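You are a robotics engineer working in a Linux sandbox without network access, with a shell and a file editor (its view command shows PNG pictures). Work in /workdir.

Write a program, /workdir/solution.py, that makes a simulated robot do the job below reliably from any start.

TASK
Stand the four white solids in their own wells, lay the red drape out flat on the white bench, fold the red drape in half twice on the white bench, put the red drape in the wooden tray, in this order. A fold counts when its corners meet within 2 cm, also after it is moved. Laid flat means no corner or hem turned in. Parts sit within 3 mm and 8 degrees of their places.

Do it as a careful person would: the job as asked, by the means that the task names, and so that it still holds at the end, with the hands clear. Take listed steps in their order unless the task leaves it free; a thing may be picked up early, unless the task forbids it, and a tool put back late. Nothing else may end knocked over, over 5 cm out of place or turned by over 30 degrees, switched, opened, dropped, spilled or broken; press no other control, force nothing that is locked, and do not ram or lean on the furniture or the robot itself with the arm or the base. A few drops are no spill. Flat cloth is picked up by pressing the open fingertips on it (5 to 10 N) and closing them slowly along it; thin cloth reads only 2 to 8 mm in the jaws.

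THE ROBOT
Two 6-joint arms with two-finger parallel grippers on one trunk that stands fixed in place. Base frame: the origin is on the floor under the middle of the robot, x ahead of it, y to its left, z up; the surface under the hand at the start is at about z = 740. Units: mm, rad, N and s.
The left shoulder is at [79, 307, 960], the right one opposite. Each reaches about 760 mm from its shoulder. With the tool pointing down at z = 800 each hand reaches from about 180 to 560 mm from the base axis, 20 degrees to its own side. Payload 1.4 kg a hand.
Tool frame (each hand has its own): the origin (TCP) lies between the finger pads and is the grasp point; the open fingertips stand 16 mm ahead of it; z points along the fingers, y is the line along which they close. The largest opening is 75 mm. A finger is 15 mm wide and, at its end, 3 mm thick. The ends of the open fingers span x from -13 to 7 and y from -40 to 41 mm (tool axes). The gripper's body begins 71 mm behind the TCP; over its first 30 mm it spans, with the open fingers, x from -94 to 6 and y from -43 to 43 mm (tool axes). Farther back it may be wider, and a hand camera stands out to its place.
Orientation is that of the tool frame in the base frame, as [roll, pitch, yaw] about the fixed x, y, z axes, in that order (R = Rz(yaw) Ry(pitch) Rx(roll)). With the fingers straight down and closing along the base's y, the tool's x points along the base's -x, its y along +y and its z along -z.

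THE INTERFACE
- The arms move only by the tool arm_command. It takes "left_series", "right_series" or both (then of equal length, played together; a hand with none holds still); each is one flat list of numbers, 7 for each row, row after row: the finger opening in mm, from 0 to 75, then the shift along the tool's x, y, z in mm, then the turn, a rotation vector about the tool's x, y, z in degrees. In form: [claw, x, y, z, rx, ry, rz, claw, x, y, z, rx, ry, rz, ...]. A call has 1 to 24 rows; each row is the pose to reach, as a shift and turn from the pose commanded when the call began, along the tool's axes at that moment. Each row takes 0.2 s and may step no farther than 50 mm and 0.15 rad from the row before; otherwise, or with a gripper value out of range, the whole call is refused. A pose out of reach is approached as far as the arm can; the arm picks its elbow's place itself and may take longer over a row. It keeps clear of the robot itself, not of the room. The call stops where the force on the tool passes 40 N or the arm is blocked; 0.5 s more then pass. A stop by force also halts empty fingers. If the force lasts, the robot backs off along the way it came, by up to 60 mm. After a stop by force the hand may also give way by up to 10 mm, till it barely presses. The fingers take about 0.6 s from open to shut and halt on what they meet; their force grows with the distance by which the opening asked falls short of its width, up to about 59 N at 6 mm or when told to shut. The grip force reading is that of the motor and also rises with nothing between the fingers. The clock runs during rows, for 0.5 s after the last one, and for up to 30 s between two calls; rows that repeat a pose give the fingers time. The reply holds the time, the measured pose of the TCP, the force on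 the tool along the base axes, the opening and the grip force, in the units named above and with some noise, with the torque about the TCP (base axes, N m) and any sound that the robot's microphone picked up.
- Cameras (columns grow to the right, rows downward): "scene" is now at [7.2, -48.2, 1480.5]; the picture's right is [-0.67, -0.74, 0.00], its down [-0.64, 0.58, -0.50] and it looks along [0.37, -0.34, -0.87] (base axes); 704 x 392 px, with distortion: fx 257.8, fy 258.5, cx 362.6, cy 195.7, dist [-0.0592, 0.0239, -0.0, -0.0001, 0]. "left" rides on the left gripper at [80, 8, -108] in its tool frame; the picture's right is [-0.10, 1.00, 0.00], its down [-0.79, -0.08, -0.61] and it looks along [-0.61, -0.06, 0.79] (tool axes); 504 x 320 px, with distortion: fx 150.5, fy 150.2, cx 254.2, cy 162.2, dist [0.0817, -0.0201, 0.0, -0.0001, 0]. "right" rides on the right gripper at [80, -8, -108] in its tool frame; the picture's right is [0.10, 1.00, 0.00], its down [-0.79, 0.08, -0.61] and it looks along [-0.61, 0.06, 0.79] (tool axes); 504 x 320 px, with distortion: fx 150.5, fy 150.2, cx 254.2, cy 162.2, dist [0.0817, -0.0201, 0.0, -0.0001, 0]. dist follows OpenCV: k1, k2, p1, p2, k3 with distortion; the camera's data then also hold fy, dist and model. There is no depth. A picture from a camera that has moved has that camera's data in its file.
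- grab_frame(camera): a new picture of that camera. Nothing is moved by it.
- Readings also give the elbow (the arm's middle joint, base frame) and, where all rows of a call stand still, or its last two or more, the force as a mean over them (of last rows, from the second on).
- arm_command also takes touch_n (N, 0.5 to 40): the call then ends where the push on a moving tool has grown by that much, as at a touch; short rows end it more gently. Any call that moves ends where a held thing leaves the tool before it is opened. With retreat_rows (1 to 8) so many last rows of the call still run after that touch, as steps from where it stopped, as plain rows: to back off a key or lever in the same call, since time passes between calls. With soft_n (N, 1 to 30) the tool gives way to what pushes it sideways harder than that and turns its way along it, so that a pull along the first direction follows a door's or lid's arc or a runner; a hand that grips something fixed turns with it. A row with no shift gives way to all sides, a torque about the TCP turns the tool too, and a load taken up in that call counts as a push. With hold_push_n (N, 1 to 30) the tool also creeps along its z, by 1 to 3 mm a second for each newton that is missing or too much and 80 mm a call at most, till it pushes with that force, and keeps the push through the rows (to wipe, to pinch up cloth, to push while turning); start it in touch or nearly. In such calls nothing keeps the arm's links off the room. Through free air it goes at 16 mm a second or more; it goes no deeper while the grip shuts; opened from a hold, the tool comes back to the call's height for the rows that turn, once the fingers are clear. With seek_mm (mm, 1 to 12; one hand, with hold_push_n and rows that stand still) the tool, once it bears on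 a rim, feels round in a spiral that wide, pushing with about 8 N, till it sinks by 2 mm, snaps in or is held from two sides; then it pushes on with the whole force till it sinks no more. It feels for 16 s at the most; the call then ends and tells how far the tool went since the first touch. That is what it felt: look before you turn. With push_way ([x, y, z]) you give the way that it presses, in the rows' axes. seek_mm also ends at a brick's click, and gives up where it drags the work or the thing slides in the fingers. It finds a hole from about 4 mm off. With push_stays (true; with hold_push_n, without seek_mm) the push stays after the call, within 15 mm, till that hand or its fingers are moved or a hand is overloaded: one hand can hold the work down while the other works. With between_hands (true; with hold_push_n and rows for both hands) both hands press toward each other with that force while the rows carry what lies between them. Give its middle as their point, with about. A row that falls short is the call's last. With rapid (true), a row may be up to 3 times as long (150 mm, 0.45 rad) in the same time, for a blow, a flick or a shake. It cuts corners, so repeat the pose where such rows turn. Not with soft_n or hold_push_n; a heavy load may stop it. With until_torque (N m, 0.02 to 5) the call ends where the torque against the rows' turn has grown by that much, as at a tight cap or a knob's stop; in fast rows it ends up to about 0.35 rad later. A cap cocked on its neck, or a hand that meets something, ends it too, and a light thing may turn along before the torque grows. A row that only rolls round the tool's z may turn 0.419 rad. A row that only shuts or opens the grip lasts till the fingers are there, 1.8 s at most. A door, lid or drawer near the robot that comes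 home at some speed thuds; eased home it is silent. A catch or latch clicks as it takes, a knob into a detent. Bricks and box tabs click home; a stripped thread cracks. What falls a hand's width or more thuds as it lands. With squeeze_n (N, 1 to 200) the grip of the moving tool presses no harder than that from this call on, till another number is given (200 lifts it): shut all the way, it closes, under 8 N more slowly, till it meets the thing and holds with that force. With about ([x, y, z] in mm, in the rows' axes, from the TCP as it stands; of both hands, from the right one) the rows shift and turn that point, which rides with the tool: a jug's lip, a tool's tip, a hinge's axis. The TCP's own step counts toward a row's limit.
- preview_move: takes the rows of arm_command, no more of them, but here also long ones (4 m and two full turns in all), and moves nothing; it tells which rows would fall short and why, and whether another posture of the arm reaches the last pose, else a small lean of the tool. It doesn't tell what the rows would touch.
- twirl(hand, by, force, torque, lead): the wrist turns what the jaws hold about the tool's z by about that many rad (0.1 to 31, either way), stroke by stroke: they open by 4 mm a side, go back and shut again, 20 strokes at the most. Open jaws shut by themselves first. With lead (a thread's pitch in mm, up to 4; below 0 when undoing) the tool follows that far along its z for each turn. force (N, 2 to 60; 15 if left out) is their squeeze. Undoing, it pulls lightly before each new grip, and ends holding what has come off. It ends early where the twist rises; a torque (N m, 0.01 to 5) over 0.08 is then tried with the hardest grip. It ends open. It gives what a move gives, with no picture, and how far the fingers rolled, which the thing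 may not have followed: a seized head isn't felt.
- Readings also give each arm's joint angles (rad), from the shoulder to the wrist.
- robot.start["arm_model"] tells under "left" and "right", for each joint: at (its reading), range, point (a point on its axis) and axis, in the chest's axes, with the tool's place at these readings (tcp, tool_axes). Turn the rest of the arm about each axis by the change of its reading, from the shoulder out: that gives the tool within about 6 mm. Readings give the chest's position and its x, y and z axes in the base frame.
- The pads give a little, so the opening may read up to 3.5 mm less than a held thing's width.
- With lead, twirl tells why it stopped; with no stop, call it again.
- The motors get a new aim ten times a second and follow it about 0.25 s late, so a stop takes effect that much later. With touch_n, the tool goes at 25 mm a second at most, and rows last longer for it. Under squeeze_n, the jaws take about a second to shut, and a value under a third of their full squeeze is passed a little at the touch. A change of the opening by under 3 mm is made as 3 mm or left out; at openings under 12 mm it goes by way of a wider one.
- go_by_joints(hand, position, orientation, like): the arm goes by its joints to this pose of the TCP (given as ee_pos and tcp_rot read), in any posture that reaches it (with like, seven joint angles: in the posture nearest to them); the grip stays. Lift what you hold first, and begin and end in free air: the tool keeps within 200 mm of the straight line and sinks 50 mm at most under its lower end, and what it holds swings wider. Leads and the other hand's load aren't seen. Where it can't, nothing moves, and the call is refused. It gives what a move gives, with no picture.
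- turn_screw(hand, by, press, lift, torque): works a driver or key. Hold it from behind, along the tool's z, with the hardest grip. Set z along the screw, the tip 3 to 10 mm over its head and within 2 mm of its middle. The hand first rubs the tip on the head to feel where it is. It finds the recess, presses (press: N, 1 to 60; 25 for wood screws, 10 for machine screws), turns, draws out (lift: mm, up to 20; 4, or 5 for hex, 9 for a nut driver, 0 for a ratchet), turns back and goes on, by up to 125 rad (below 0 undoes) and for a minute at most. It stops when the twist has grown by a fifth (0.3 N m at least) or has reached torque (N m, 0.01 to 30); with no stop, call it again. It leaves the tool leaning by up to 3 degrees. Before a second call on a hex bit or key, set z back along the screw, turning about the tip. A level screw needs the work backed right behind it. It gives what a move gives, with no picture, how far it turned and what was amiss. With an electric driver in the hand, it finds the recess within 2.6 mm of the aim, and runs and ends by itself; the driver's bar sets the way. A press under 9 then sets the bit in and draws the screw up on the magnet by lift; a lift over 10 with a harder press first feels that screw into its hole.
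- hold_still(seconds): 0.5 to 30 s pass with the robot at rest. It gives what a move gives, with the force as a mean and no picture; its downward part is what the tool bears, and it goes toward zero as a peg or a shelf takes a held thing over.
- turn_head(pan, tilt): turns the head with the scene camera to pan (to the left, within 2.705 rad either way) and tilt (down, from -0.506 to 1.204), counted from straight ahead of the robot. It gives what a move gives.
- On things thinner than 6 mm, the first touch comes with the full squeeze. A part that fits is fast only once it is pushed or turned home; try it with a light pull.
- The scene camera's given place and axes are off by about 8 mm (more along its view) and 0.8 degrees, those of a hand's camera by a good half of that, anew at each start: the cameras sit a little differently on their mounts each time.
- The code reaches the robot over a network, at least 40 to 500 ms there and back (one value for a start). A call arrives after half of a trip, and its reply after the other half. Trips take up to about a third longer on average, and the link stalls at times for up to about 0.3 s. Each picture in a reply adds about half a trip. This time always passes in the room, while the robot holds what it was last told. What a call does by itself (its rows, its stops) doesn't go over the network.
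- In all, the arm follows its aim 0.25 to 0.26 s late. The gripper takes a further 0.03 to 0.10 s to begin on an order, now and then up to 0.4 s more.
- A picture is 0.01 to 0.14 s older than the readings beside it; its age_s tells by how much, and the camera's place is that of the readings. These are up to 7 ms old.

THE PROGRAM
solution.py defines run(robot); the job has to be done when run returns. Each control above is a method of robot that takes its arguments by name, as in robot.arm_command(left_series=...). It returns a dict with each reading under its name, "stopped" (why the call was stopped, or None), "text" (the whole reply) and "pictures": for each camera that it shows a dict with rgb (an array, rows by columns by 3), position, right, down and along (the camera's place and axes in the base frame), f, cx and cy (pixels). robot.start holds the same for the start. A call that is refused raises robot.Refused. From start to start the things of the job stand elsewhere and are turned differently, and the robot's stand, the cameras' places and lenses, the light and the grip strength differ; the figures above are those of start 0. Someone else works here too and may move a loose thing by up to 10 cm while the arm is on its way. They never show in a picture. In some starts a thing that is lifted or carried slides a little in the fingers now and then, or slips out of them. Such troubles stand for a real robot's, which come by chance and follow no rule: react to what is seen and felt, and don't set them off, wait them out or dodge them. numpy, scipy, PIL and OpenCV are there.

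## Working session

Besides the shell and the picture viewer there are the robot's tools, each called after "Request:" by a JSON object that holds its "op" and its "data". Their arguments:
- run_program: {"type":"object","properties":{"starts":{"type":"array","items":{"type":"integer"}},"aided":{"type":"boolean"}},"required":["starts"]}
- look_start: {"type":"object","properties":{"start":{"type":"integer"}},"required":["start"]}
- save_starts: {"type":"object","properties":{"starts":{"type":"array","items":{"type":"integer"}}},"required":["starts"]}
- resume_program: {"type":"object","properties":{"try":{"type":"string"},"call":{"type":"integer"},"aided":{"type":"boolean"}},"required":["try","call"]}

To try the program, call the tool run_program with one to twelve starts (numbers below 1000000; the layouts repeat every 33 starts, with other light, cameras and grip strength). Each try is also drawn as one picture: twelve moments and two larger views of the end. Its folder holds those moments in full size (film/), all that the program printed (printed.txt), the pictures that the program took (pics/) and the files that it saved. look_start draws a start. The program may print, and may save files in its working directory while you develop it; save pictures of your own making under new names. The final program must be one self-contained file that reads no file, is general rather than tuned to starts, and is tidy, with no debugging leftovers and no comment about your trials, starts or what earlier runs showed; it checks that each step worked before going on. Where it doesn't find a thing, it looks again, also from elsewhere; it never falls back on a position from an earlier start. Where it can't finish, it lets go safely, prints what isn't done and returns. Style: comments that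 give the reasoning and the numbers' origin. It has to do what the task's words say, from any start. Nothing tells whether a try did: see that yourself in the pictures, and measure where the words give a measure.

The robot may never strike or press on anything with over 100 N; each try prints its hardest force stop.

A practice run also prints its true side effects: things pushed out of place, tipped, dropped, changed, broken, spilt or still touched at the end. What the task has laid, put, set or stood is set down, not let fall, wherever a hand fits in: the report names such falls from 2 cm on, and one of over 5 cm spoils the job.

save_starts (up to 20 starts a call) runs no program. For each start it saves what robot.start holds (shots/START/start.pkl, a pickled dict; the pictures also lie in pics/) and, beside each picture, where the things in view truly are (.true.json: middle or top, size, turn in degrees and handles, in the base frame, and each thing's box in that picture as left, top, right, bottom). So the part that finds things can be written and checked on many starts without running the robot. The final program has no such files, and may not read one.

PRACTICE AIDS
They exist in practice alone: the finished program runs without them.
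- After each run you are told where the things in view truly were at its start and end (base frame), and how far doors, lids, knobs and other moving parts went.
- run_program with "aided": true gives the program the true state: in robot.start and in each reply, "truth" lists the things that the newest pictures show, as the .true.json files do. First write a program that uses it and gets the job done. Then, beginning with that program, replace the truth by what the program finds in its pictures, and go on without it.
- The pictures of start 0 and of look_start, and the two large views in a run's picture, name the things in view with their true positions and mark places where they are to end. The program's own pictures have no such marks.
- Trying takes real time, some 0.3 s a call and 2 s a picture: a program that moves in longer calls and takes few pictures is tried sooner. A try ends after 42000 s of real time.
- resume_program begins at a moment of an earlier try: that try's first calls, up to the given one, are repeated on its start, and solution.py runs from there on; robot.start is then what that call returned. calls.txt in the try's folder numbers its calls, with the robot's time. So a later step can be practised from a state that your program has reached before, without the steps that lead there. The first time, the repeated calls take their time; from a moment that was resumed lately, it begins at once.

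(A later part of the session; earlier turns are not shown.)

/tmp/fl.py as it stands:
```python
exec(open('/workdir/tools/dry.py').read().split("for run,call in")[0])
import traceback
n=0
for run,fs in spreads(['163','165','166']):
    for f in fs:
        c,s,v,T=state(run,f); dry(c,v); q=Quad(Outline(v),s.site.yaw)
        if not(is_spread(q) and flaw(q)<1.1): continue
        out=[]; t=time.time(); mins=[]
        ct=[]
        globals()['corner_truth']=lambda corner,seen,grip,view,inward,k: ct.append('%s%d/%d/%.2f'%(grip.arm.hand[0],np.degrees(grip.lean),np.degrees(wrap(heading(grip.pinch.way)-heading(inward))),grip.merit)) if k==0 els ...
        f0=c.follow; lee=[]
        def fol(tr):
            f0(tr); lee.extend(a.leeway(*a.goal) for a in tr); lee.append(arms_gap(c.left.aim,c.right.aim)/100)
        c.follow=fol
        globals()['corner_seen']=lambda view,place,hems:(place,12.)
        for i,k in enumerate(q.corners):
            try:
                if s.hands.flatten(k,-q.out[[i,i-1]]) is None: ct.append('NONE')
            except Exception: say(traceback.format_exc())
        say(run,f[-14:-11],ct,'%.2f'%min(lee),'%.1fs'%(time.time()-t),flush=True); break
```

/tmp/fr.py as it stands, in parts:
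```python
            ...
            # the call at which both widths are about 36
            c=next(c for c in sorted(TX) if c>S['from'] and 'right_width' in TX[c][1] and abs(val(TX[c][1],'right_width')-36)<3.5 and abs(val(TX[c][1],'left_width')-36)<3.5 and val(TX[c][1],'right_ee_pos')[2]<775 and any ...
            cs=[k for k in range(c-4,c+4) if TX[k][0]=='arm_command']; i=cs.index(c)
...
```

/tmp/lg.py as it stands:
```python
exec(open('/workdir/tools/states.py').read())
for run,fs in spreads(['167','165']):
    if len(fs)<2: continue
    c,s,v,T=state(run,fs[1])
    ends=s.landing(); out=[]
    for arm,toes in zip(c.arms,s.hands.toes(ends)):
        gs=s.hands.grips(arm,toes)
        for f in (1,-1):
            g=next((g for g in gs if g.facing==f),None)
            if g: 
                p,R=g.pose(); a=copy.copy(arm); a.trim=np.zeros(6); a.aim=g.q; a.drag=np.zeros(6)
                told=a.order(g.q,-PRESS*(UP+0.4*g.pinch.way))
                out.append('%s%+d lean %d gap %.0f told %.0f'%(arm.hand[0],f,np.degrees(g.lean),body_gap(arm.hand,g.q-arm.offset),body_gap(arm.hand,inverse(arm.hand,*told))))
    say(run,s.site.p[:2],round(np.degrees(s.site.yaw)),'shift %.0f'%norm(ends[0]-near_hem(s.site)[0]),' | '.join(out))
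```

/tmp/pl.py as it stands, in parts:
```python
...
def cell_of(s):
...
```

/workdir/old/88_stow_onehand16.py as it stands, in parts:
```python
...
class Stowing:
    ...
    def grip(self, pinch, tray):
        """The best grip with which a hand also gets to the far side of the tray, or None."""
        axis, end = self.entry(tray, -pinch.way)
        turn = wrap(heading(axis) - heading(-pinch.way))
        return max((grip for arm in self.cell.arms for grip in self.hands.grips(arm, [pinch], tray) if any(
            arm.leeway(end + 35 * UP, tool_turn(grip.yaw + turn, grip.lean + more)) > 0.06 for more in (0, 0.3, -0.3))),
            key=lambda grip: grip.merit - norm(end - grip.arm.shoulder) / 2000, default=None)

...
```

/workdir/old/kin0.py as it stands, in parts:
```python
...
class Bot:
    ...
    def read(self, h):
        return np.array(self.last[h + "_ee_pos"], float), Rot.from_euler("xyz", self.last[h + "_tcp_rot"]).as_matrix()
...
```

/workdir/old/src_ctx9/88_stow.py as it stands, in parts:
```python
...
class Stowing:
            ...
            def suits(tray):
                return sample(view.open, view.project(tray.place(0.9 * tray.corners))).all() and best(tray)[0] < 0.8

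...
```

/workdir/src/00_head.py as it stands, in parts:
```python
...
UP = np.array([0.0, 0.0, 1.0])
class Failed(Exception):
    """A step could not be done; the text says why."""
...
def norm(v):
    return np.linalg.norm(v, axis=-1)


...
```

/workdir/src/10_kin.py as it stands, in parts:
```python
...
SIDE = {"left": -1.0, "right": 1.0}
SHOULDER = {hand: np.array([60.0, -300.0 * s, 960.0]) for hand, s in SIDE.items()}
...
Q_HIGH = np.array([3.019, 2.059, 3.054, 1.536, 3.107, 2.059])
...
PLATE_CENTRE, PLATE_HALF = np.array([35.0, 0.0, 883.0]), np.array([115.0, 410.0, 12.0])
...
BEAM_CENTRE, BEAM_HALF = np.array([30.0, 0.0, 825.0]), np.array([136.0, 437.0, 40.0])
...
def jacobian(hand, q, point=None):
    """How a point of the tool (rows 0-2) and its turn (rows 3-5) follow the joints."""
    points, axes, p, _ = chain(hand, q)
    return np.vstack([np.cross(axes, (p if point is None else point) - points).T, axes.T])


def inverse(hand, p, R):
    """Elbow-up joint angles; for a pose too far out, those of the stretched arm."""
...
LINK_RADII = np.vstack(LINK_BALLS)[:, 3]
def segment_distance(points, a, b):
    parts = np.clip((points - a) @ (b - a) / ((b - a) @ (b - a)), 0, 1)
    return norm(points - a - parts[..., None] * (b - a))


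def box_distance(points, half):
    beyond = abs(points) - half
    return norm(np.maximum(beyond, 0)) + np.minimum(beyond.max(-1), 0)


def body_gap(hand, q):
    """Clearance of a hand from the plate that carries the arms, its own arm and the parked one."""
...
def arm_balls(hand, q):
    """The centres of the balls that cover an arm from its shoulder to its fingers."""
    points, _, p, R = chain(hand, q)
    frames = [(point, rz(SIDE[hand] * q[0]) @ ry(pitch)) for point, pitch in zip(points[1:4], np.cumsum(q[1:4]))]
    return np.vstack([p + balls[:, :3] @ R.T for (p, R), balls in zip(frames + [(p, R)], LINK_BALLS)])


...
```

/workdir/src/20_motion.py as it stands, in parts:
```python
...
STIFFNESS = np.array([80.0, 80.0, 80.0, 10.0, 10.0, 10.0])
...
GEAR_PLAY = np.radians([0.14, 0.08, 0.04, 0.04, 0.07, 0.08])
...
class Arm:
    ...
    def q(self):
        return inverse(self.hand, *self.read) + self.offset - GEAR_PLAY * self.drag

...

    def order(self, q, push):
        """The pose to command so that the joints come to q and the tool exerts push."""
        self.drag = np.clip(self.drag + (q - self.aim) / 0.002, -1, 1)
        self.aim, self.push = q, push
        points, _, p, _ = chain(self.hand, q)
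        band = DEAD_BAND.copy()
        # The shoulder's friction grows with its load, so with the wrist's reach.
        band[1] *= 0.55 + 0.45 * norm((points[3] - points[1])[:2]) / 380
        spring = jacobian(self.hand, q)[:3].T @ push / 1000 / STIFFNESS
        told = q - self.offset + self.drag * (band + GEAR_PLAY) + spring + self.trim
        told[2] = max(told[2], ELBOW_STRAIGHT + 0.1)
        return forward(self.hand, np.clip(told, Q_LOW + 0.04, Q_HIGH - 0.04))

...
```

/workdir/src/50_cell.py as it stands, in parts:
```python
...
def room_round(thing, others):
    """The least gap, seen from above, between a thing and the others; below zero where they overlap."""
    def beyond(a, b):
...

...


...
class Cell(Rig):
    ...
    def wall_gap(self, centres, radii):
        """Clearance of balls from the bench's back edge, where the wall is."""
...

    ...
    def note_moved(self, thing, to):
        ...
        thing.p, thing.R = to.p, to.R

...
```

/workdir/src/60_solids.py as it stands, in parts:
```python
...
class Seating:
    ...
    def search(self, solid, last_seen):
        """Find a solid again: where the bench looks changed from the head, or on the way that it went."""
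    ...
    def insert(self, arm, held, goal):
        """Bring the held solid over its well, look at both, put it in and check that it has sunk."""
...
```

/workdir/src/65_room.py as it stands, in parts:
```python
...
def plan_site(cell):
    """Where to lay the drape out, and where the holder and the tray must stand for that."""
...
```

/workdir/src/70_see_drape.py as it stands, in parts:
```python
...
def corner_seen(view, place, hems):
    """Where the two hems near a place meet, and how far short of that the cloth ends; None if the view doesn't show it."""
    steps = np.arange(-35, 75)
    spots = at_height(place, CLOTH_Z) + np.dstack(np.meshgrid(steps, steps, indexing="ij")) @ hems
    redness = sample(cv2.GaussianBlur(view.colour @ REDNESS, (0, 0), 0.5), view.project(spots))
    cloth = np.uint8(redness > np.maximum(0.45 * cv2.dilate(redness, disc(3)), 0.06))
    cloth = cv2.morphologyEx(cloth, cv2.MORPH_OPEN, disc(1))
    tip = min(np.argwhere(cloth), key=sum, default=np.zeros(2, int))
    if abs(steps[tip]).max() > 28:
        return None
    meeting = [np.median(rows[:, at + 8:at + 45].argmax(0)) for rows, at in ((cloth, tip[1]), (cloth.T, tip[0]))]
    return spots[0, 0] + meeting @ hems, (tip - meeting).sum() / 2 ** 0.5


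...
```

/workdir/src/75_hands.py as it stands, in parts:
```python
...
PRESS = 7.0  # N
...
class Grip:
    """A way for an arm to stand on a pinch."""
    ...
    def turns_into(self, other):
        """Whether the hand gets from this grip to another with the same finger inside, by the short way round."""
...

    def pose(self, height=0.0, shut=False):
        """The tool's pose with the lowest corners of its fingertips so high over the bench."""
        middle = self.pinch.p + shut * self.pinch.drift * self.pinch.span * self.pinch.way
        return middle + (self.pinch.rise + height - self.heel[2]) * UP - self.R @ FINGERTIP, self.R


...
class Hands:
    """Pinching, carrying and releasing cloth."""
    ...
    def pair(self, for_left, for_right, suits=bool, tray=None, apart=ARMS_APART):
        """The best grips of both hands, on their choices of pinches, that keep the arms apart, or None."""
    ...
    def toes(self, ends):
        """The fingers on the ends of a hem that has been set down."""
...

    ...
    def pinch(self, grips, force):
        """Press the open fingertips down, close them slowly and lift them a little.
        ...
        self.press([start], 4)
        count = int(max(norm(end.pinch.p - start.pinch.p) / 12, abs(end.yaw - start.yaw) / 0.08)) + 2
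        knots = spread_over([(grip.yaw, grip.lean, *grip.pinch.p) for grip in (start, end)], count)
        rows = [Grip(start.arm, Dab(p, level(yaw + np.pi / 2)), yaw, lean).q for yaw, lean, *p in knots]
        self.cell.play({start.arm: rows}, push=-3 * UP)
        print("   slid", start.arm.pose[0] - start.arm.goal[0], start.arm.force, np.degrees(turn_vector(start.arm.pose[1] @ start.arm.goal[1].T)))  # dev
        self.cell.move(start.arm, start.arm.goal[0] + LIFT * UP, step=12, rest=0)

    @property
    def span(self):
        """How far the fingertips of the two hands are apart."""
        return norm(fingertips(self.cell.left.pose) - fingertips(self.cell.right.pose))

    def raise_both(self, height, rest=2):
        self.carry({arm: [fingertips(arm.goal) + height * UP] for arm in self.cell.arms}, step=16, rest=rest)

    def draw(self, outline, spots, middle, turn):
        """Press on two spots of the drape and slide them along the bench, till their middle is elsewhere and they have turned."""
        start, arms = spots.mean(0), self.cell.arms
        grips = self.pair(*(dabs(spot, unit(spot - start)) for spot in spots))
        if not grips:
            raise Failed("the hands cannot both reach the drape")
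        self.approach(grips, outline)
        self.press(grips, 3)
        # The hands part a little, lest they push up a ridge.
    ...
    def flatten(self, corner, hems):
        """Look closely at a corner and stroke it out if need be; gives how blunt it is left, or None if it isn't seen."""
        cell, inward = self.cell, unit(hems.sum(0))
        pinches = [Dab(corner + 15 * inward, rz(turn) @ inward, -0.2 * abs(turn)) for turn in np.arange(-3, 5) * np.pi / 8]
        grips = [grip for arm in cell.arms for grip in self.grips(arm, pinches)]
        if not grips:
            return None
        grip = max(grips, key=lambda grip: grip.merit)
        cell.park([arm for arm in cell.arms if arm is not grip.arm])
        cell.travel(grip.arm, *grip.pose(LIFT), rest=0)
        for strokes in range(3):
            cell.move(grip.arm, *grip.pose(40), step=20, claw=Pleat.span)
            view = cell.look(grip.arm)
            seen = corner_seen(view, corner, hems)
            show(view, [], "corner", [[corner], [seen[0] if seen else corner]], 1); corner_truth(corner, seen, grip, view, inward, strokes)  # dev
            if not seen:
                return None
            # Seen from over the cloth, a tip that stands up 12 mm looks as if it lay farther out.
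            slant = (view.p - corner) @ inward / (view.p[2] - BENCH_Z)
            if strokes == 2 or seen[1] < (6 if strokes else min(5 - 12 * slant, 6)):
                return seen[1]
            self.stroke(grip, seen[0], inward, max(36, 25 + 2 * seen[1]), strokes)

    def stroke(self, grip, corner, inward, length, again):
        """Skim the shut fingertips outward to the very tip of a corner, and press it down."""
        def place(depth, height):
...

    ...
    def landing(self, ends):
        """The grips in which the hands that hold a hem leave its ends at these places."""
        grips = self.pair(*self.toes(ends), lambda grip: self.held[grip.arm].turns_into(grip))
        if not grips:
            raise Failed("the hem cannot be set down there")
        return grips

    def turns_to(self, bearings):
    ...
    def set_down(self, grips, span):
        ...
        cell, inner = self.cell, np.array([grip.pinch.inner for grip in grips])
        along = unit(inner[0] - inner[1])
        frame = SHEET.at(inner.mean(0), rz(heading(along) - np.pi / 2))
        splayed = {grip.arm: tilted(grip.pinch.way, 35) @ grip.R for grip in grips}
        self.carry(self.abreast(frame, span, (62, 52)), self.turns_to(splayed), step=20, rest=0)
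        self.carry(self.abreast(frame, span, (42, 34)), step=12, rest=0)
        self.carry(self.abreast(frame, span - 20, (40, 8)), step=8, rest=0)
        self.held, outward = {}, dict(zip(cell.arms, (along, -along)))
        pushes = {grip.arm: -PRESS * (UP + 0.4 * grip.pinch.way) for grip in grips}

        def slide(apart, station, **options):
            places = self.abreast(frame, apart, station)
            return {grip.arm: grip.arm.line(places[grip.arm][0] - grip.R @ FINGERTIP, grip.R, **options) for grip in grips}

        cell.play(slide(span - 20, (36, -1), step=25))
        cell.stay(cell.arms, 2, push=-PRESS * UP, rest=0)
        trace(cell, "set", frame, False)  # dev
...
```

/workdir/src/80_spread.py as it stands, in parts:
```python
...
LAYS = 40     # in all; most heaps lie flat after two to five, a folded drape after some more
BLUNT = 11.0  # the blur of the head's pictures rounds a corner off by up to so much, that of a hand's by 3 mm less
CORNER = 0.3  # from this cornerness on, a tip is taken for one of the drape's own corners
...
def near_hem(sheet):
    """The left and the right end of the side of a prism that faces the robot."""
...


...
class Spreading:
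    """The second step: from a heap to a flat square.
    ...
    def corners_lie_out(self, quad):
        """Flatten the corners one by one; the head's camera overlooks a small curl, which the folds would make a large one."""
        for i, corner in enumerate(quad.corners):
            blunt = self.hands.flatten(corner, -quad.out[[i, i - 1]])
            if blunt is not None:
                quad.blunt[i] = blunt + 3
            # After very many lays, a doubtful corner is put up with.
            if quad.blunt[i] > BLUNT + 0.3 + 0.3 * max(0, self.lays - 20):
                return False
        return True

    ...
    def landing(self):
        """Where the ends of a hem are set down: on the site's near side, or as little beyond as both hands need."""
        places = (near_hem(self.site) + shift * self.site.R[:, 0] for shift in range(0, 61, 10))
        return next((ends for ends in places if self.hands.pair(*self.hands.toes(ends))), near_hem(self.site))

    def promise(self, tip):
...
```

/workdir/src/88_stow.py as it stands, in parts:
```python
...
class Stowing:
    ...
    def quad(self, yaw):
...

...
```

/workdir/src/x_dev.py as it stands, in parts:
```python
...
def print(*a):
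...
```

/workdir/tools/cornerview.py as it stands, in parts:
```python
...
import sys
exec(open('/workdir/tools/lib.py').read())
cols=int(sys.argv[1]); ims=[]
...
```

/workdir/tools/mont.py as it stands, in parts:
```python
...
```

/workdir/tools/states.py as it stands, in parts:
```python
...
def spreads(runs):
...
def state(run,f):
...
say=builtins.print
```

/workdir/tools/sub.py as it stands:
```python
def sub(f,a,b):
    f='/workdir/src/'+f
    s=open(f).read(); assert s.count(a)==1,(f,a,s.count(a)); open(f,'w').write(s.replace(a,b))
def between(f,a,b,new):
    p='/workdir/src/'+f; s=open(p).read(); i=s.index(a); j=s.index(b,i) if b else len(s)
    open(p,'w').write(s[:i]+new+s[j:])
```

```bash
cd /workdir && sed -i "s/c=next(c for c in sorted(TX) if c>S\['from'\] and/c=next(c for c in sorted(TX) if c>S['from'] and TX[c][0]=='arm_command' and/" /tmp/fr.py && sed -i "s/            c=next(c for c in sorted(TX)\(.*\))$/            c=next((c for c in sorted(TX)\1),None)\n            if c is None: print(d,w,'none'); continue/" /tmp/fr.py && python3 /tmp/fr.py
```

```text
167_136   10      | w48.5 fz  3.4 roll  0.9 z 10.0 | w48.5 fz 10.9 roll  0.7 z  7.3 | w34.2 fz 11.8 roll  0.7 z  7.3 | w18.9 fz  4.9 roll  0.9 z  9.2
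163_17    11 l    | w48.3 fz  5.9 roll  0.3 z 10.7 | w48.3 fz 13.6 roll  0.0 z  8.6 | w36.0 fz 13.8 roll  0.4 z  8.7 | w20.4 fz  6.2 roll  0.5 z 10.7
163_29    11 ll   | w49.6 fz  5.6 roll  0.2 z 12.9 | w49.6 fz 13.0 roll -0.0 z 10.1 | w36.4 fz 13.2 roll  0.1 z 10.0 | w20.1 fz  5.9 roll  0.5 z 11.8
163_22    11 l    | w50.0 fz  4.1 roll -1.2 z 11.6 | w50.0 fz 12.6 roll -1.5 z  9.0 | w34.9 fz 12.3 roll -1.4 z  9.0 | w20.5 fz  5.1 roll -1.2 z 10.6
165_73    11 l    | w50.0 fz  5.2 roll  0.5 z  8.7 | w50.0 fz 12.6 roll  0.3 z  6.8 | w34.6 fz 13.9 roll  0.3 z  6.7 | w18.4 fz  5.2 roll  0.6 z  8.3
165_82    12      | w49.8 fz  2.5 roll  1.6 z 10.2 | w49.8 fz 10.9 roll  1.1 z  8.4 | w34.5 fz 13.2 roll  0.9 z  8.5 | w19.5 fz  6.2 roll  1.0 z  9.6
163_12    12      | w48.6 fz  3.0 roll -2.4 z  9.4 | w48.6 fz 11.8 roll -2.6 z  7.9 | w35.7 fz 13.8 roll -2.6 z  8.2 | w19.4 fz  6.3 roll -2.6 z  8.9
165_90    12      | w48.2 fz  5.7 roll -0.6 z  7.4 | w48.3 fz 13.9 roll -0.7 z  6.7 | w34.2 fz 14.6 roll -0.8 z  6.7 | w20.3 fz  7.0 roll -0.7 z  7.4
163_25    13 l    | w50.0 fz  5.9 roll  1.7 z 19.1 | w50.0 fz 13.8 roll  1.3 z 15.5 | w34.0 fz 14.0 roll  1.0 z 14.9 | w18.9 fz  6.9 roll  1.3 z 18.0
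167_159   13 R    | w48.6 fz  4.3 roll  2.1 z 13.3 | w48.6 fz 13.4 roll  1.8 z 10.2 | w34.3 fz 14.8 roll  1.9 z 10.3 | w18.4 fz  7.6 roll  1.9 z 12.6
163_0     16      | w48.8 fz  3.2 roll  0.1 z  8.3 | w48.8 fz 12.6 roll -0.1 z  6.4 | w34.8 fz 12.6 roll -0.2 z  6.3 | w18.9 fz  6.2 roll -0.0 z  8.0
165_80    16      | w48.2 fz  3.5 roll -3.2 z 10.2 | w48.3 fz 10.8 roll -3.2 z  7.5 | w35.1 fz 11.8 roll -3.4 z  7.4 | w18.2 fz  5.1 roll -3.3 z  9.3
165_97    16      | w48.1 fz  3.9 roll  0.4 z 11.8 | w50.8 fz 12.5 roll  0.1 z  9.3 | w34.8 fz 13.5 roll  0.0 z  9.2 | w18.2 fz  5.5 roll  0.1 z 10.9
163_4     16      | w48.7 fz  4.7 roll  1.3 z  8.9 | w48.7 fz 14.3 roll  1.3 z  6.9 | w35.6 fz 13.4 roll  1.2 z  6.8 | w19.1 fz  6.7 roll  1.4 z  8.5
163_21    17 l    | w50.4 fz  3.1 roll -4.0 z 12.8 | w50.4 fz 12.5 roll -4.1 z 10.2 | w35.0 fz 12.0 roll -3.9 z  9.9 | w18.8 fz  4.5 roll -3.8 z 11.6
163_26    17 ll   | w50.0 fz  3.3 roll  3.6 z 15.2 | w50.0 fz 12.6 roll  3.2 z 11.9 | w34.9 fz 12.0 roll  2.9 z 11.6 | w18.7 fz  5.8 roll  3.2 z 14.2
165_84    18 RR   | w49.8 fz  5.2 roll  1.3 z 13.8 | w49.8 fz 13.9 roll  1.0 z 10.5 | w35.4 fz 13.1 roll  0.9 z 10.4 | w19.0 fz  6.6 roll  1.3 z 12.7
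165_96    18      | w49.7 fz  5.5 roll  1.4 z  7.7 | w49.5 fz 12.2 roll  1.3 z  5.6 | w36.1 fz 12.5 roll  1.0 z  5.4 | w20.2 fz  6.7 roll  1.3 z  7.1
167_140   18 R    | w49.9 fz  3.0 roll  4.7 z 14.9 | w49.9 fz 11.5 roll  4.1 z 10.7 | w35.9 fz 11.3 roll  3.9 z 10.8 | w19.8 fz  4.6 roll  4.2 z 13.6
167_143   19 ll   | w48.5 fz  3.8 roll -1.8 z  6.7 | w48.5 fz 12.9 roll -2.2 z  3.8 | w35.3 fz 13.1 roll -2.3 z  3.9 | w18.5 fz  4.8 roll -2.0 z  5.8
167_163   20 l    | w49.7 fz  2.9 roll  0.5 z 12.5 | w49.7 fz 12.1 roll  0.3 z  9.6 | w35.5 fz 12.2 roll -0.0 z  9.5 | w19.7 fz  0.4 roll  0.2 z 13.1
165_77    25 l    | w50.1 fz  3.8 roll -0.5 z  6.4 | w50.1 fz 13.2 roll -0.6 z  4.3 | w34.7 fz 12.8 roll -0.9 z  4.5 | w20.3 fz  5.2 roll -0.8 z  5.8
165_73    29 R    | w49.7 fz  2.3 roll  1.1 z 10.0 | w49.7 fz 11.8 roll  1.0 z  7.3 | w34.2 fz 11.6 roll  0.4 z  7.1 | w18.0 fz  4.5 roll  0.5 z  9.1
167_146   30 l    | w49.7 fz  4.2 roll -3.1 z 10.4 | w49.7 fz 12.0 roll -3.3 z  7.3 | w35.9 fz 12.4 roll -3.3 z  7.3 | w19.6 fz  5.8 roll -3.2 z  9.5
165_72    32 l    | w49.0 fz  3.8 roll -3.1 z 11.1 | w49.0 fz 12.8 roll -3.3 z  8.8 | w34.0 fz 13.5 roll -3.5 z  8.7 | w20.2 fz  5.3 roll -3.5 z 10.3
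165_77    35 l    | w50.4 fz  4.9 roll -0.8 z  5.9 | w50.4 fz 12.5 roll -1.0 z  3.5 | w35.8 fz 13.6 roll -1.1 z  3.3 | w20.3 fz  6.5 roll -0.8 z  5.2
163_8     35 RRR  | w50.0 fz  4.3 roll  4.0 z 13.0 | w50.0 fz 11.8 roll  3.5 z  8.6 | w37.1 fz 12.2 roll  3.5 z  8.7 | w18.2 fz  5.2 roll  3.8 z 11.9
165_74    36 l    | w50.0 fz  3.8 roll  5.1 z 17.5 | w50.0 fz 11.4 roll  4.4 z 13.3 | w35.6 fz 11.5 roll  4.1 z 13.1 | w19.4 fz  5.7 roll  4.4 z 16.1
167_132   55      | w50.9 fz  4.2 roll -0.1 z  8.7 | w48.3 fz 12.0 roll -0.3 z  6.5 | w35.0 fz 12.8 roll -0.4 z  6.4 | w20.5 fz  5.8 roll -0.4 z  8.0
165_93    57 R    | w50.2 fz  4.9 roll  1.7 z 14.0 | w50.2 fz 12.8 roll  1.5 z 10.3 | w35.2 fz 14.7 roll  1.6 z 10.3 | w18.9 fz  6.7 roll  2.0 z 12.9
167_141   67 l    | w50.1 fz  4.9 roll -1.7 z  9.3 | w50.0 fz 12.3 roll -2.1 z  6.8 | w35.0 fz 12.4 roll -1.9 z  6.5 | w19.7 fz  6.6 roll -1.8 z  8.3
167_133  129      | w49.8 fz  4.6 roll -1.8 z  9.9 | w49.8 fz 14.3 roll -2.1 z  6.9 | w34.7 fz 13.6 roll -2.2 z  6.9 | w19.8 fz  6.8 roll -2.1 z  9.0
167_140  141      | w49.6 fz  4.3 roll  4.6 z 16.1 | w49.6 fz 13.0 roll  4.0 z 11.7 | w36.4 fz 12.9 roll  3.8 z 11.8 | w20.1 fz  5.9 roll  4.3 z 14.8
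165_82   160      | w50.1 fz 13.2 roll  0.8 z  8.4 | w35.1 fz  2.8 roll  1.0 z  9.7 | w35.1 fz 13.1 roll  0.9 z  8.6 | w19.2 fz  6.5 roll  1.1 z  9.3
167_139  169      | w48.5 fz  3.9 roll  1.1 z  8.0 | w48.5 fz 12.1 roll  0.8 z  6.3 | w35.2 fz 12.9 roll  0.5 z  6.2 | w18.8 fz  2.1 roll  0.8 z  8.7
167_146  180      | w50.3 fz  4.3 roll -2.9 z 10.1 | w50.2 fz 11.8 roll -3.2 z  7.2 | w35.4 fz 11.4 roll -3.3 z  7.2 | w20.2 fz  5.5 roll -3.4 z  9.3
167_156  240      | w48.3 fz  4.8 roll  0.2 z 11.6 | w48.3 fz 12.6 roll  0.0 z  9.9 | w35.3 fz 13.3 roll  0.1 z  9.9 | w19.1 fz  6.0 roll  0.4 z 11.0
```

```bash
cd /workdir && cp -r src old/src_168pre && cat > /tmp/ed.py <<'E'
import sys; sys.path.insert(0,'/workdir/tools')
from sub import sub
sub('70_see_drape.py','''    """Where the two hems near a place meet, and how far short of that the cloth ends; None if the view doesn't show it."""''',
'''    """Where the two hems near a place meet, and how far from there the cloth ends; None if the view doesn't show it."""''')
sub('70_see_drape.py','''    tip = min(np.argwhere(cloth), key=sum, default=np.zeros(2, int))
    if abs(steps[tip]).max() > 28:
        return None
    meeting = [np.median(rows[:, at + 8:at + 45].argmax(0)) for rows, at in ((cloth, tip[1]), (cloth.T, tip[0]))]
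    return spots[0, 0] + meeting @ hems, (tip - meeting).sum() / 2 ** 0.5
''','''    if cloth.mean() < 0.2:  # a corner at the place itself would cover nearly half of the spots
        return None
    points, meeting = np.argwhere(cloth), [-steps[0]] * 2
    for _ in range(2):
        meeting = [int(np.median(rows[:, at + 12:][:, :36].argmax(0))) if at < 90 else at
                   for rows, at in ((cloth, meeting[1]), (cloth.T, meeting[0]))]
    tip = points[points.sum(1) <= points.sum(1).min() + 1].mean(0)
    return spots[0, 0] + meeting @ hems, norm(tip - meeting)
''')
sub('70_see_drape.py','''        meeting = [int(np.median(rows[:, at + 12:][:, :36].argmax(0))) if at < 90 else at
                   for rows, at in ((cloth, meeting[1]), (cloth.T, meeting[0]))]
''','''        starts = np.clip(meeting, 0, 60).astype(int) + 12
        meeting = [np.median(rows[:, at:at + 36].argmax(0)) for rows, at in zip((cloth, cloth.T), starts[::-1])]
''')
sub('75_hands.py','''            if strokes == 2 or seen[1] < (6 if strokes else min(5 - 12 * slant, 6)):
                return seen[1]
            self.stroke(grip, seen[0], inward, max(36, 25 + 2 * seen[1]), strokes)
''','''            if strokes == 2 or seen[1] < (6.5 if strokes else np.clip(6 - 12 * slant, 3, 5.5)):
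                return seen[1]
            self.stroke(grip, seen[0], inward, np.clip(25 + 2 * seen[1], 36, 65), strokes)
''')
sub('80_spread.py','''            blunt = self.hands.flatten(corner, -quad.out[[i, i - 1]])
            if blunt is not None:
                quad.blunt[i] = blunt + 3
            # After very many lays, a doubtful corner is put up with.
            if quad.blunt[i] > BLUNT + 0.3 + 0.3 * max(0, self.lays - 20):
''','''            blunt = self.hands.flatten(corner, -quad.out[[i, i - 1]])
            if blunt is not None:
                quad.blunt[i] = blunt + 2
            # After very many lays, a doubtful corner is put up with.
            if quad.blunt[i] > BLUNT + 0.3 * max(0, self.lays - 20):
''')
sub('80_spread.py',"that of a hand's by 3 mm less","that of a hand's by 2 mm less")
sub('80_spread.py','''        places = (near_hem(self.site) + shift * self.site.R[:, 0] for shift in range(0, 61, 10))
        return next((ends for ends in places if self.hands.pair(*self.hands.toes(ends))), near_hem(self.site))
''','''        places = [near_hem(self.site) + shift * self.site.R[:, 0] for shift in range(0, 61, 10)]
        return next((ends for suits in (Grip.may_pull, bool) for ends in places
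                     if self.hands.pair(*self.hands.toes(ends), suits)), places[0])
''')
sub('75_hands.py','''    def pose(self, height=0.0, shut=False):''','''    def may_pull(self):
        """Pressing and pulling takes the command some 20 mm nearer to the robot, which refuses to meet itself."""
        return body_gap(self.arm.hand, self.q - self.arm.offset) > 22

    def pose(self, height=0.0, shut=False):''')
E
python3 /tmp/ed.py && python3 /tmp/lg.py | grep -v "shift 0"; grep -n "def test\|corner_seen" /tmp/fl.py
```

```text
167_start141 [440.  90.] 0 shift 10 l+1 lean 5 gap 18 told -9 | l-1 lean 10 gap 21 told 0 | r+1 lean 0 gap 32 told 12 | r-1 lean 14 gap 29 told 8
167_start149 [440. 160.] 0 shift 40 l-1 lean 35 gap 22 told -12 | r+1 lean 0 gap 58 told 38 | r-1 lean 0 gap 44 told 23
167_start159 [450. 210.] -5 shift 30 l-1 lean 25 gap 23 told -1 | r+1 lean 0 gap 43 told 23 | r-1 lean 5 gap 27 told 8
15:        globals()['corner_seen']=lambda view,place,hems:(place,12.)
```

```bash
cd /workdir && head -c 600 runs/167_start149/calls.txt; cat > /tmp/bg2.py <<'E'
exec(open('/workdir/tools/lib.py').read())
import re,ast
rows=[]
for f in sorted(glob.glob('/workdir/runs/16[357]*/texts.txt')):
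    for l in open(f):
        if 'arm_command' not in l[:20]: continue
        t=ast.literal_eval(l[l.index('{'):])['text']
        for h in SIDE:
            m=re.search(h+r'_ee_pos: (.*)',t)
            if not m: continue
            p=np.array(eval(m[1]))
            if p[2]>790 or p[0]>420: continue
            R=Rotation.from_euler('xyz',eval(re.search(h+r'_tcp_rot: (.*)',t)[1])).as_matrix(); q=inverse(h,p,R)
            bad=bool(re.search(h+" hand out of reach.*robot's body",t))
            c=arm_balls(h,q)[4:]; r=LINK_RADII[4:]
            g=np.array([box_distance(c-PLATE_CENTRE,PLATE_HALF),box_distance(c-BEAM_CENTRE,BEAM_HALF),segment_distance(c,SHOULDER[h]-70*UP,SHOULDER[h])-50])-r
            rows.append((bad,g.min(1),g.argmin(1),q[2],f.split('/')[-2],l.split()[0],h,p,eval(re.search(h+r'_contact_force: (.*)',t)[1]),body_gap(h,q),q))
for r in rows:
    if r[0]: print('BAD',*r[1:])
for k in range(3):
    print('min',k)
    for r in sorted([r for r in rows if not r[0]],key=lambda r:r[1][k])[:6]: print('   ',*r[1:])
print('elbow')
for r in sorted([r for r in rows if not r[0]],key=lambda r:-r[3])[:10]: print('   ',*r[1:])
print(Q_HIGH)
E
python3 /tmp/bg2.py | cut -c1-200
```

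```text
1 5.6 s arm_command
2 7.1 s arm_command
3 7.5 s grab_frame
4 16.6 s arm_command
5 19.4 s arm_command
6 19.8 s grab_frame
7 22.9 s arm_command
8 23.3 s grab_frame
9 26.0 s arm_command
10 26.5 s grab_frame
11 32.5 s arm_command
12 33.0 s grab_frame
13 36.4 s arm_command
14 36.8 s grab_frame
15 42.1 s arm_command
16 47.7 s arm_command
17 48.1 s grab_frame
18 50.7 s arm_command
19 51.1 s grab_frame
20 55.6 s arm_command
21 56.2 s grab_frame
22 59.4 s arm_command
23 59.8 s grab_frame
24 62.4 s arm_command
25 63.0 s grab_frame
26 69.0 s arm_command
27 69.5 s grab_frame
28 73.1 s arm_command
29 73.5 BAD [49.22 27.19 89.07] [50 50  3] 2.71390350020829 167_start149 108 left [320.3 306.7 767.1] [4.8, -4.3, 7.9] 27.1912177066435 [-0.09  0.16  2.71 -0.18  1.64  0.73]
BAD [45.92 24.18 87.41] [50 50  3] 2.720539545468958 167_start149 164 left [316.7 309.1 768. ] [4.4, -2.4, 6.0] 24.18195981260098 [-0.1   0.15  2.72 -0.17  1.64  0.73]
BAD [47.15 24.44 87.39] [50 50  3] 2.720732805291112 167_start149 220 left [315.5 313.2 766.4] [4.0, -2.9, 7.7] 24.435972970674413 [-0.11  0.16  2.72 -0.17  1.66  0.73]
BAD [47.64 25.1  87.94] [50 50  3] 2.718474016452321 167_start149 277 left [316.4 310.4 766.5] [3.2, -3.4, 7.5] 25.098910695777448 [-0.1   0.16  2.72 -0.17  1.66  0.74]
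BAD [48.42 25.93 87.58] [50 50  3] 2.7199654479390856 167_start149 335 left [318.2 311.1 767.1] [4.2, -2.7, 8.6] 25.928214239246756 [-0.1   0.16  2.72 -0.18  1.65  0.73]
BAD [48.02 25.55 87.4 ] [50 50  3] 2.720768668458391 167_start149 390 left [317.2 290.7 766. ] [3.9, -4.0, 9.4] 25.54639040809235 [-0.01  0.16  2.72 -0.17  1.69  0.81]
BAD [49.24 26.72 87.47] [50 50  3] 2.720458469195715 167_start149 446 left [319.5 311.8 767.3] [3.7, -5.1, 7.7] 26.716789024433865 [-0.11  0.16  2.72 -0.19  1.65  0.72]
BAD [49.44 27.1  87.9 ] [50 50  3] 2.7186742077276973 167_start149 564 left [319.3 306.8 767.3] [4.2, -3.3, 7.5] 27.095651016295477 [-0.08  0.16  2.72 -0.18  1.66  0.75]
BAD [41.25 17.09 82.27] [50 50 50] 2.674905030482897 167_start159 144 left [318.4 356.6 770.6] [4.3, -1.4, 5.3] 17.085356083254453 [-0.25  0.16  2.67 -0.16  1.62  0.42]
min 0
    [13.27 14.13 52.29] [50 35 50] 2.3337773633608734 167_start139 104 right [ 211.  -319.6  759.4] [0.3, -0.9, 3.6] 13.267157349893345 [-0.43  0.58  2.33  0.65  1.38  0.32]
    [13.47 16.81 24.37] [ 6 47  3] 2.9741667631605995 165_start82 871 right [ 268.1 -274.1  788.3] [-0.3, 2.0, -3.1] 14.98899280921232 [-0.38  0.01  2.97 -0.24  1.16  1.09]
    [13.48 15.62 52.91] [50 35 50] 2.3342500477439794 167_start139 105 right [ 212.9 -321.3  757.9] [2.0, -1.1, 2.4] 13.480231023788718 [-0.44  0.57  2.33  0.64  1.38  0.32]
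    [14.34 19.75 36.58] [3 6 3] 2.926539585389845 163_start8 175 left [323.  311.7 764.1] [1.4, -0.6, 4.5] 21.579735990050303 [-0.43  0.42  2.93 -0.81  1.19  1.14]
    [14.41 17.35 24.75] [ 6 50  3] 2.9743073312666506 165_start82 870 right [ 278.1 -274.   782.6] [2.2, 0.4, -5.4] 14.956439695318906 [-0.38  0.12  2.97 -0.38  1.14  1.11]
    [14.42 23.58 39.9 ] [3 6 3] 2.910270714172427 163_start12 220 right [ 314.8 -255.8  767.5] [1.1, 1.5, -5.8] 24.423045732150683 [-0.31  0.47  2.91 -0.79  1.04  1.23]
min 1
    [ 25.09   7.01 261.81] [50 50  0] 0.9832565013535094 165_start73 293 left [ 279.4 -206.7  785. ] [0.2, 0.0, -2.9] 7.0138107038647775 [1.18 1.08 0.98 0.68 1.7  0.25]
    [ 37.97   8.55 258.55] [50 41  0] 1.145617437398213 163_start4 595 left [ 235.1 -135.5  759.1] [-3.4, 10.8, 2.8] 8.546597132214856 [ 1.2   1.04  1.15  0.83  1.56 -0.17]
    [ 33.46   9.9  261.66] [50 50  0] 1.00560155021703 165_start73 292 left [ 282.2 -202.9  769.4] [-1.2, 6.9, 4.5] 9.901042689263534 [1.17 1.1  1.01 0.64 1.7  0.24]
    [ 39.73  10.67 257.18] [50 41  0] 1.1930718056016218 163_start4 594 left [ 238.2 -139.8  759.5] [4.2, -9.1, 1.3] 10.666921847458326 [ 1.2   1.01  1.19  0.77  1.56 -0.17]
    [ 40.4   10.75 260.3 ] [50 41  0] 1.0755133471543346 163_start4 593 left [ 237.7 -146.8  758.6] [-1.0, 5.2, 8.5] 10.750540568282219 [ 1.2   1.07  1.08  0.85  1.56 -0.17]
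    [30.49 11.3  54.25] [50 17 50] 2.3170824085317108 167_start139 103 right [ 211.6 -320.3  789.9] [0.7, 0.2, 2.8] 11.299407922877776 [-0.44  0.47  2.32  0.78  1.38  0.32]
min 2
    [13.47 16.81 24.37] [ 6 47  3] 2.9741667631605995 165_start82 871 right [ 268.1 -274.1  788.3] [-0.3, 2.0, -3.1] 14.98899280921232 [-0.38  0.01  2.97 -0.24  1.16  1.09]
    [14.41 17.35 24.75] [ 6 50  3] 2.9743073312666506 165_start82 870 right [ 278.1 -274.   782.6] [2.2, 0.4, -5.4] 14.956439695318906 [-0.38  0.12  2.97 -0.38  1.14  1.11]
    [25.7  22.11 25.35] [3 6 3] 2.973149369319457 165_start82 869 right [ 309.7 -272.3  782.9] [2.7, 1.6, -3.6] 15.224544483309415 [-0.33  0.27  2.97 -0.68  1.14  1.21]
    [34.47 36.9  30.85] [6 6 3] 2.949318076016776 163_start26 181 left [305.2 280.  771. ] [3.5, -2.7, -2.8] 20.711879340041904 [ 0.12  0.08  2.95 -0.37  1.88  1.64]
    [20.54 23.08 30.86] [6 6 3] 2.950198741904823 165_start84 478 left [296.7 295.1 779. ] [2.8, 0.8, -4.5] 20.510148581981554 [ 0.42  0.14  2.95 -0.43  1.89 -1.26]
    [36.83 39.51 31.18] [ 6 44  3] 2.946130914802044 163_start26 182 left [297.4 282.1 779. ] [3.3, -1.1, -3.1] 21.4412637295995 [ 0.   -0.02  2.95 -0.26  1.73  1.54]
elbow
    [14.41 17.35 24.75] [ 6 50  3] 2.9743073312666506 165_start82 870 right [ 278.1 -274.   782.6] [2.2, 0.4, -5.4] 14.956439695318906 [-0.38  0.12  2.97 -0.38  1.14  1.11]
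    [13.47 16.81 24.37] [ 6 47  3] 2.9741667631605995 165_start82 871 right [ 268.1 -274.1  788.3] [-0.3, 2.0, -3.1] 14.98899280921232 [-0.38  0.01  2.97 -0.24  1.16  1.09]
    [25.7  22.11 25.35] [3 6 3] 2.973149369319457 165_start82 869 right [ 309.7 -272.3  782.9] [2.7, 1.6, -3.6] 15.224544483309415 [-0.33  0.27  2.97 -0.68  1.14  1.21]
    [20.54 23.08 30.86] [6 6 3] 2.950198741904823 165_start84 478 left [296.7 295.1 779. ] [2.8, 0.8, -4.5] 20.510148581981554 [ 0.42  0.14  2.95 -0.43  1.89 -1.26]
    [34.47 36.9  30.85] [6 6 3] 2.949318076016776 163_start26 181 left [305.2 280.  771. ] [3.5, -2.7, -2.8] 20.711879340041904 [ 0.12  0.08  2.95 -0.37  1.88  1.64]
    [29.78 27.37 31.44] [6 6 3] 2.9483611339077824 167_start141 398 right [ 269.5 -164.6  779.4] [1.9, -1.3, -4.6] 20.9309894480908 [ 0.2   0.19  2.95 -0.46  1.28  1.66]
    [24.1  21.21 31.6 ] [6 6 3] 2.9480780764180303 165_start84 477 left [307.7 292.3 772.6] [3.4, 0.5, -4.5] 20.995782266027064 [ 0.4   0.24  2.95 -0.57  1.87 -1.28]
    [32.78 29.26 31.92] [3 6 3] 2.946767808430119 165_start90 629 right [ 309.9 -286.8  773.3] [3.1, 1.5, -5.1] 21.295596320876484 [-0.3   0.23  2.95 -0.6   1.27  1.13]
    [23.05 22.61 31.7 ] [ 6 48  3] 2.9467279628024086 165_start77 1208 left [265.7 180.9 766.6] [1.0, -1.7, -2.9] 21.304710896283737 [ 0.29  0.13  2.95 -0.34  1.5   1.77]
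    [28.17 26.7  32.02] [3 6 3] 2.946607119557731 167_start141 397 right [ 283.4 -161.8  775.2] [2.3, -0.5, -4.5] 21.332352416858257 [ 0.2   0.3   2.95 -0.63  1.26  1.67]
[3.02 2.06 3.05 1.54 3.11 2.06]
```

```bash
cd /workdir && cat > /tmp/ed.py <<'E'
import sys; sys.path.insert(0,'/workdir/tools')
from sub import sub
sub('20_motion.py','''    def order(self, q, push):''','''    def spring(self, q, push):
        """How far the joints yield while the tool exerts a push."""
        return jacobian(self.hand, q)[:3].T @ push / 1000 / STIFFNESS

    def order(self, q, push):''')
sub('20_motion.py','''        spring = jacobian(self.hand, q)[:3].T @ push / 1000 / STIFFNESS
        told = q - self.offset + self.drag * (band + GEAR_PLAY) + spring + self.trim''','''        told = q - self.offset + self.drag * (band + GEAR_PLAY) + self.spring(q, push) + self.trim''')
sub('75_hands.py','''    def may_pull(self):
        """Pressing and pulling takes the command some 20 mm nearer to the robot, which refuses to meet itself."""
        return body_gap(self.arm.hand, self.q - self.arm.offset) > 22
''','''    @property
    def pull(self):
        """A push with which the fingertips draw the cloth outward."""
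        return -PRESS * (UP + 0.4 * self.pinch.way)

    def may_pull(self):
        """Whether the command for that keeps clear of the robot's body; it lies up to 35 mm beyond the soft hand."""
        return body_gap(self.arm.hand, self.q - self.arm.offset + self.arm.spring(self.q, self.pull)) > 1
''')
sub('75_hands.py','''        pushes = {grip.arm: -PRESS * (UP + 0.4 * grip.pinch.way) for grip in grips}''','''        pushes = {grip.arm: grip.pull for grip in grips}''')
sub('75_hands.py','''        grips = self.pair(*self.toes(ends), lambda grip: self.held[grip.arm].turns_into(grip))
        if not grips:
            raise Failed("the hem cannot be set down there")
        return grips
''','''        for suits in Grip.may_pull, bool:
            grips = self.pair(*self.toes(ends), lambda grip: suits(grip) and self.held[grip.arm].turns_into(grip))
            if grips:
                return grips
        raise Failed("the hem cannot be set down there")
''')
E
python3 /tmp/ed.py && cat > /tmp/lg2.py <<'E'
exec(open('/workdir/tools/states.py').read())
for s0 in range(33):
    c=cell_of(s0)
    for a in c.arms: a.wall = c.bench.R[:, 0], c.bench.R[:, 0] @ c.bench.p + c.bench.across / 2
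    if s0 not in (0,4,7,9,12,17,27,8,13,28): continue
    site,goals=plan_site(c)
    for k,g in goals.items(): c.note_moved(k,g)
    s=Spreading(Hands(c)); s.site=site; ends=s.landing(); gs=s.hands.pair(*s.hands.toes(ends),Grip.may_pull)
    say(s0,site.p[:2],round(np.degrees(site.yaw)),'shift %.0f'%norm(ends[0]-near_hem(site)[0]),gs and [(g.facing,round(np.degrees(g.lean))) for g in gs],flush=True)
for run,fs in spreads(['167','165']):
    if len(fs)<2: continue
    c,s,v,T=state(run,fs[1]); ends=s.landing(); gs=s.hands.pair(*s.hands.toes(ends),Grip.may_pull)
    sh=s.site.at(s.site.p+ends[0]-near_hem(s.site)[0])
    say(run,s.site.p[:2],round(np.degrees(s.site.yaw)),'shift %.0f'%norm(ends[0]-near_hem(s.site)[0]),gs and [(g.facing,round(np.degrees(g.lean))) for g in gs],'room %.0f %.0f'%(room_round(sh,[c.holder,c.board]),c.wall_gap(sh.place(sh.corners),0)),flush=True)
E
python3 /tmp/lg2.py 2>&1 | sed 's/np.float64//g'
```

```text
0 [ 420. -240.] 0 shift 0 [((-1.0), -15), ((1.0), -15)]
4 [ 490. -330.] 30 shift 0 [((1.0), 40), ((1.0), 0)]
7 [ 420. -260.] 0 shift 0 [((-1.0), -15), ((1.0), -15)]
8 [450. 150.] -5 shift 0 [((-1.0), 0), ((1.0), -5)]
9 [440.  90.] 0 shift 0 [((-1.0), -5), ((1.0), -5)]
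12 [ 470. -310.] 20 shift 0 [((1.0), 40), ((1.0), 0)]
13 [470. 130.] -5 shift 0 [((-1.0), 0), ((-1.0), 5)]
17 [440. 150.] 0 shift 0 [((-1.0), -5), ((1.0), -5)]
27 [450. 190.] -5 shift 0 [((-1.0), 0), ((1.0), -5)]
28 [450. 220.] -5 shift 0 [((-1.0), 0), ((1.0), -5)]
165_start72 [470.  90.] -5 shift 0 [((-1.0), 0), ((-1.0), 0)] room 52 142
165_start73 [ 420. -270.] 0 shift 0 [((-1.0), -20), ((1.0), -15)] room 36 58
165_start74 [460. 140.] -5 shift 0 [((-1.0), 0), ((1.0), -5)] room 51 152
165_start77 [450. 190.] -5 shift 0 [((-1.0), 0), ((-1.0), 15)] room 73 172
165_start80 [440.  60.] 0 shift 0 [((-1.0), -5), ((1.0), 0)] room 56 192
165_start82 [ 430. -270.] 0 shift 0 [((-1.0), -10), ((1.0), -5)] room 47 55
165_start84 [440. 130.] 0 shift 0 [((-1.0), -5), ((1.0), -5)] room 43 194
165_start90 [ 460. -330.] 15 shift 0 [((1.0), 35), ((1.0), 0)] room 36 51
165_start93 [450. 200.] -5 shift 0 [((-1.0), 0), ((1.0), -5)] room 36 177
165_start96 [ 420. -250.] 0 shift 0 [((-1.0), -10), ((1.0), -10)] room 27 71
165_start97 [440.  40.] 0 shift 0 [((-1.0), -10), ((1.0), -5)] room 53 200
167_start132 [ 420. -290.] 0 shift 0 [((-1.0), -15), ((1.0), -10)] room 27 48
167_start133 [460. 170.] -5 shift 0 [((-1.0), 0), ((1.0), 0)] room 40 160
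167_start136 [ 460. -270.] 10 shift 0 [((-1.0), -5), ((1.0), 0)] room 38 88
167_start139 [ 420. -230.] 0 shift 0 [((-1.0), -20), ((1.0), -15)] room 44 87
167_start140 [460. 140.] -5 shift 0 [((-1.0), 0), ((1.0), -5)] room 50 163
167_start141 [440.  90.] 0 shift 10 [((-1.0), 5), ((1.0), 0)] room 54 182
167_start143 [450. 190.] -5 shift 0 [((-1.0), 0), ((-1.0), 15)] room 80 159
167_start146 [460.  70.] -5 shift 0 [((-1.0), 0), ((1.0), 0)] room 49 153
167_start149 [440. 160.] 0 shift 50 [((1.0), -30), ((-1.0), 0)] room 50 149
167_start156 [ 430. -330.] 5 shift 0 [((-1.0), -10), ((1.0), -5)] room 36 60
167_start159 [450. 210.] -5 shift 30 [((-1.0), 20), ((-1.0), 5)] room 45 140
167_start163 [440.  40.] 0 shift 0 [((-1.0), -10), ((1.0), -5)] room 51 197
```

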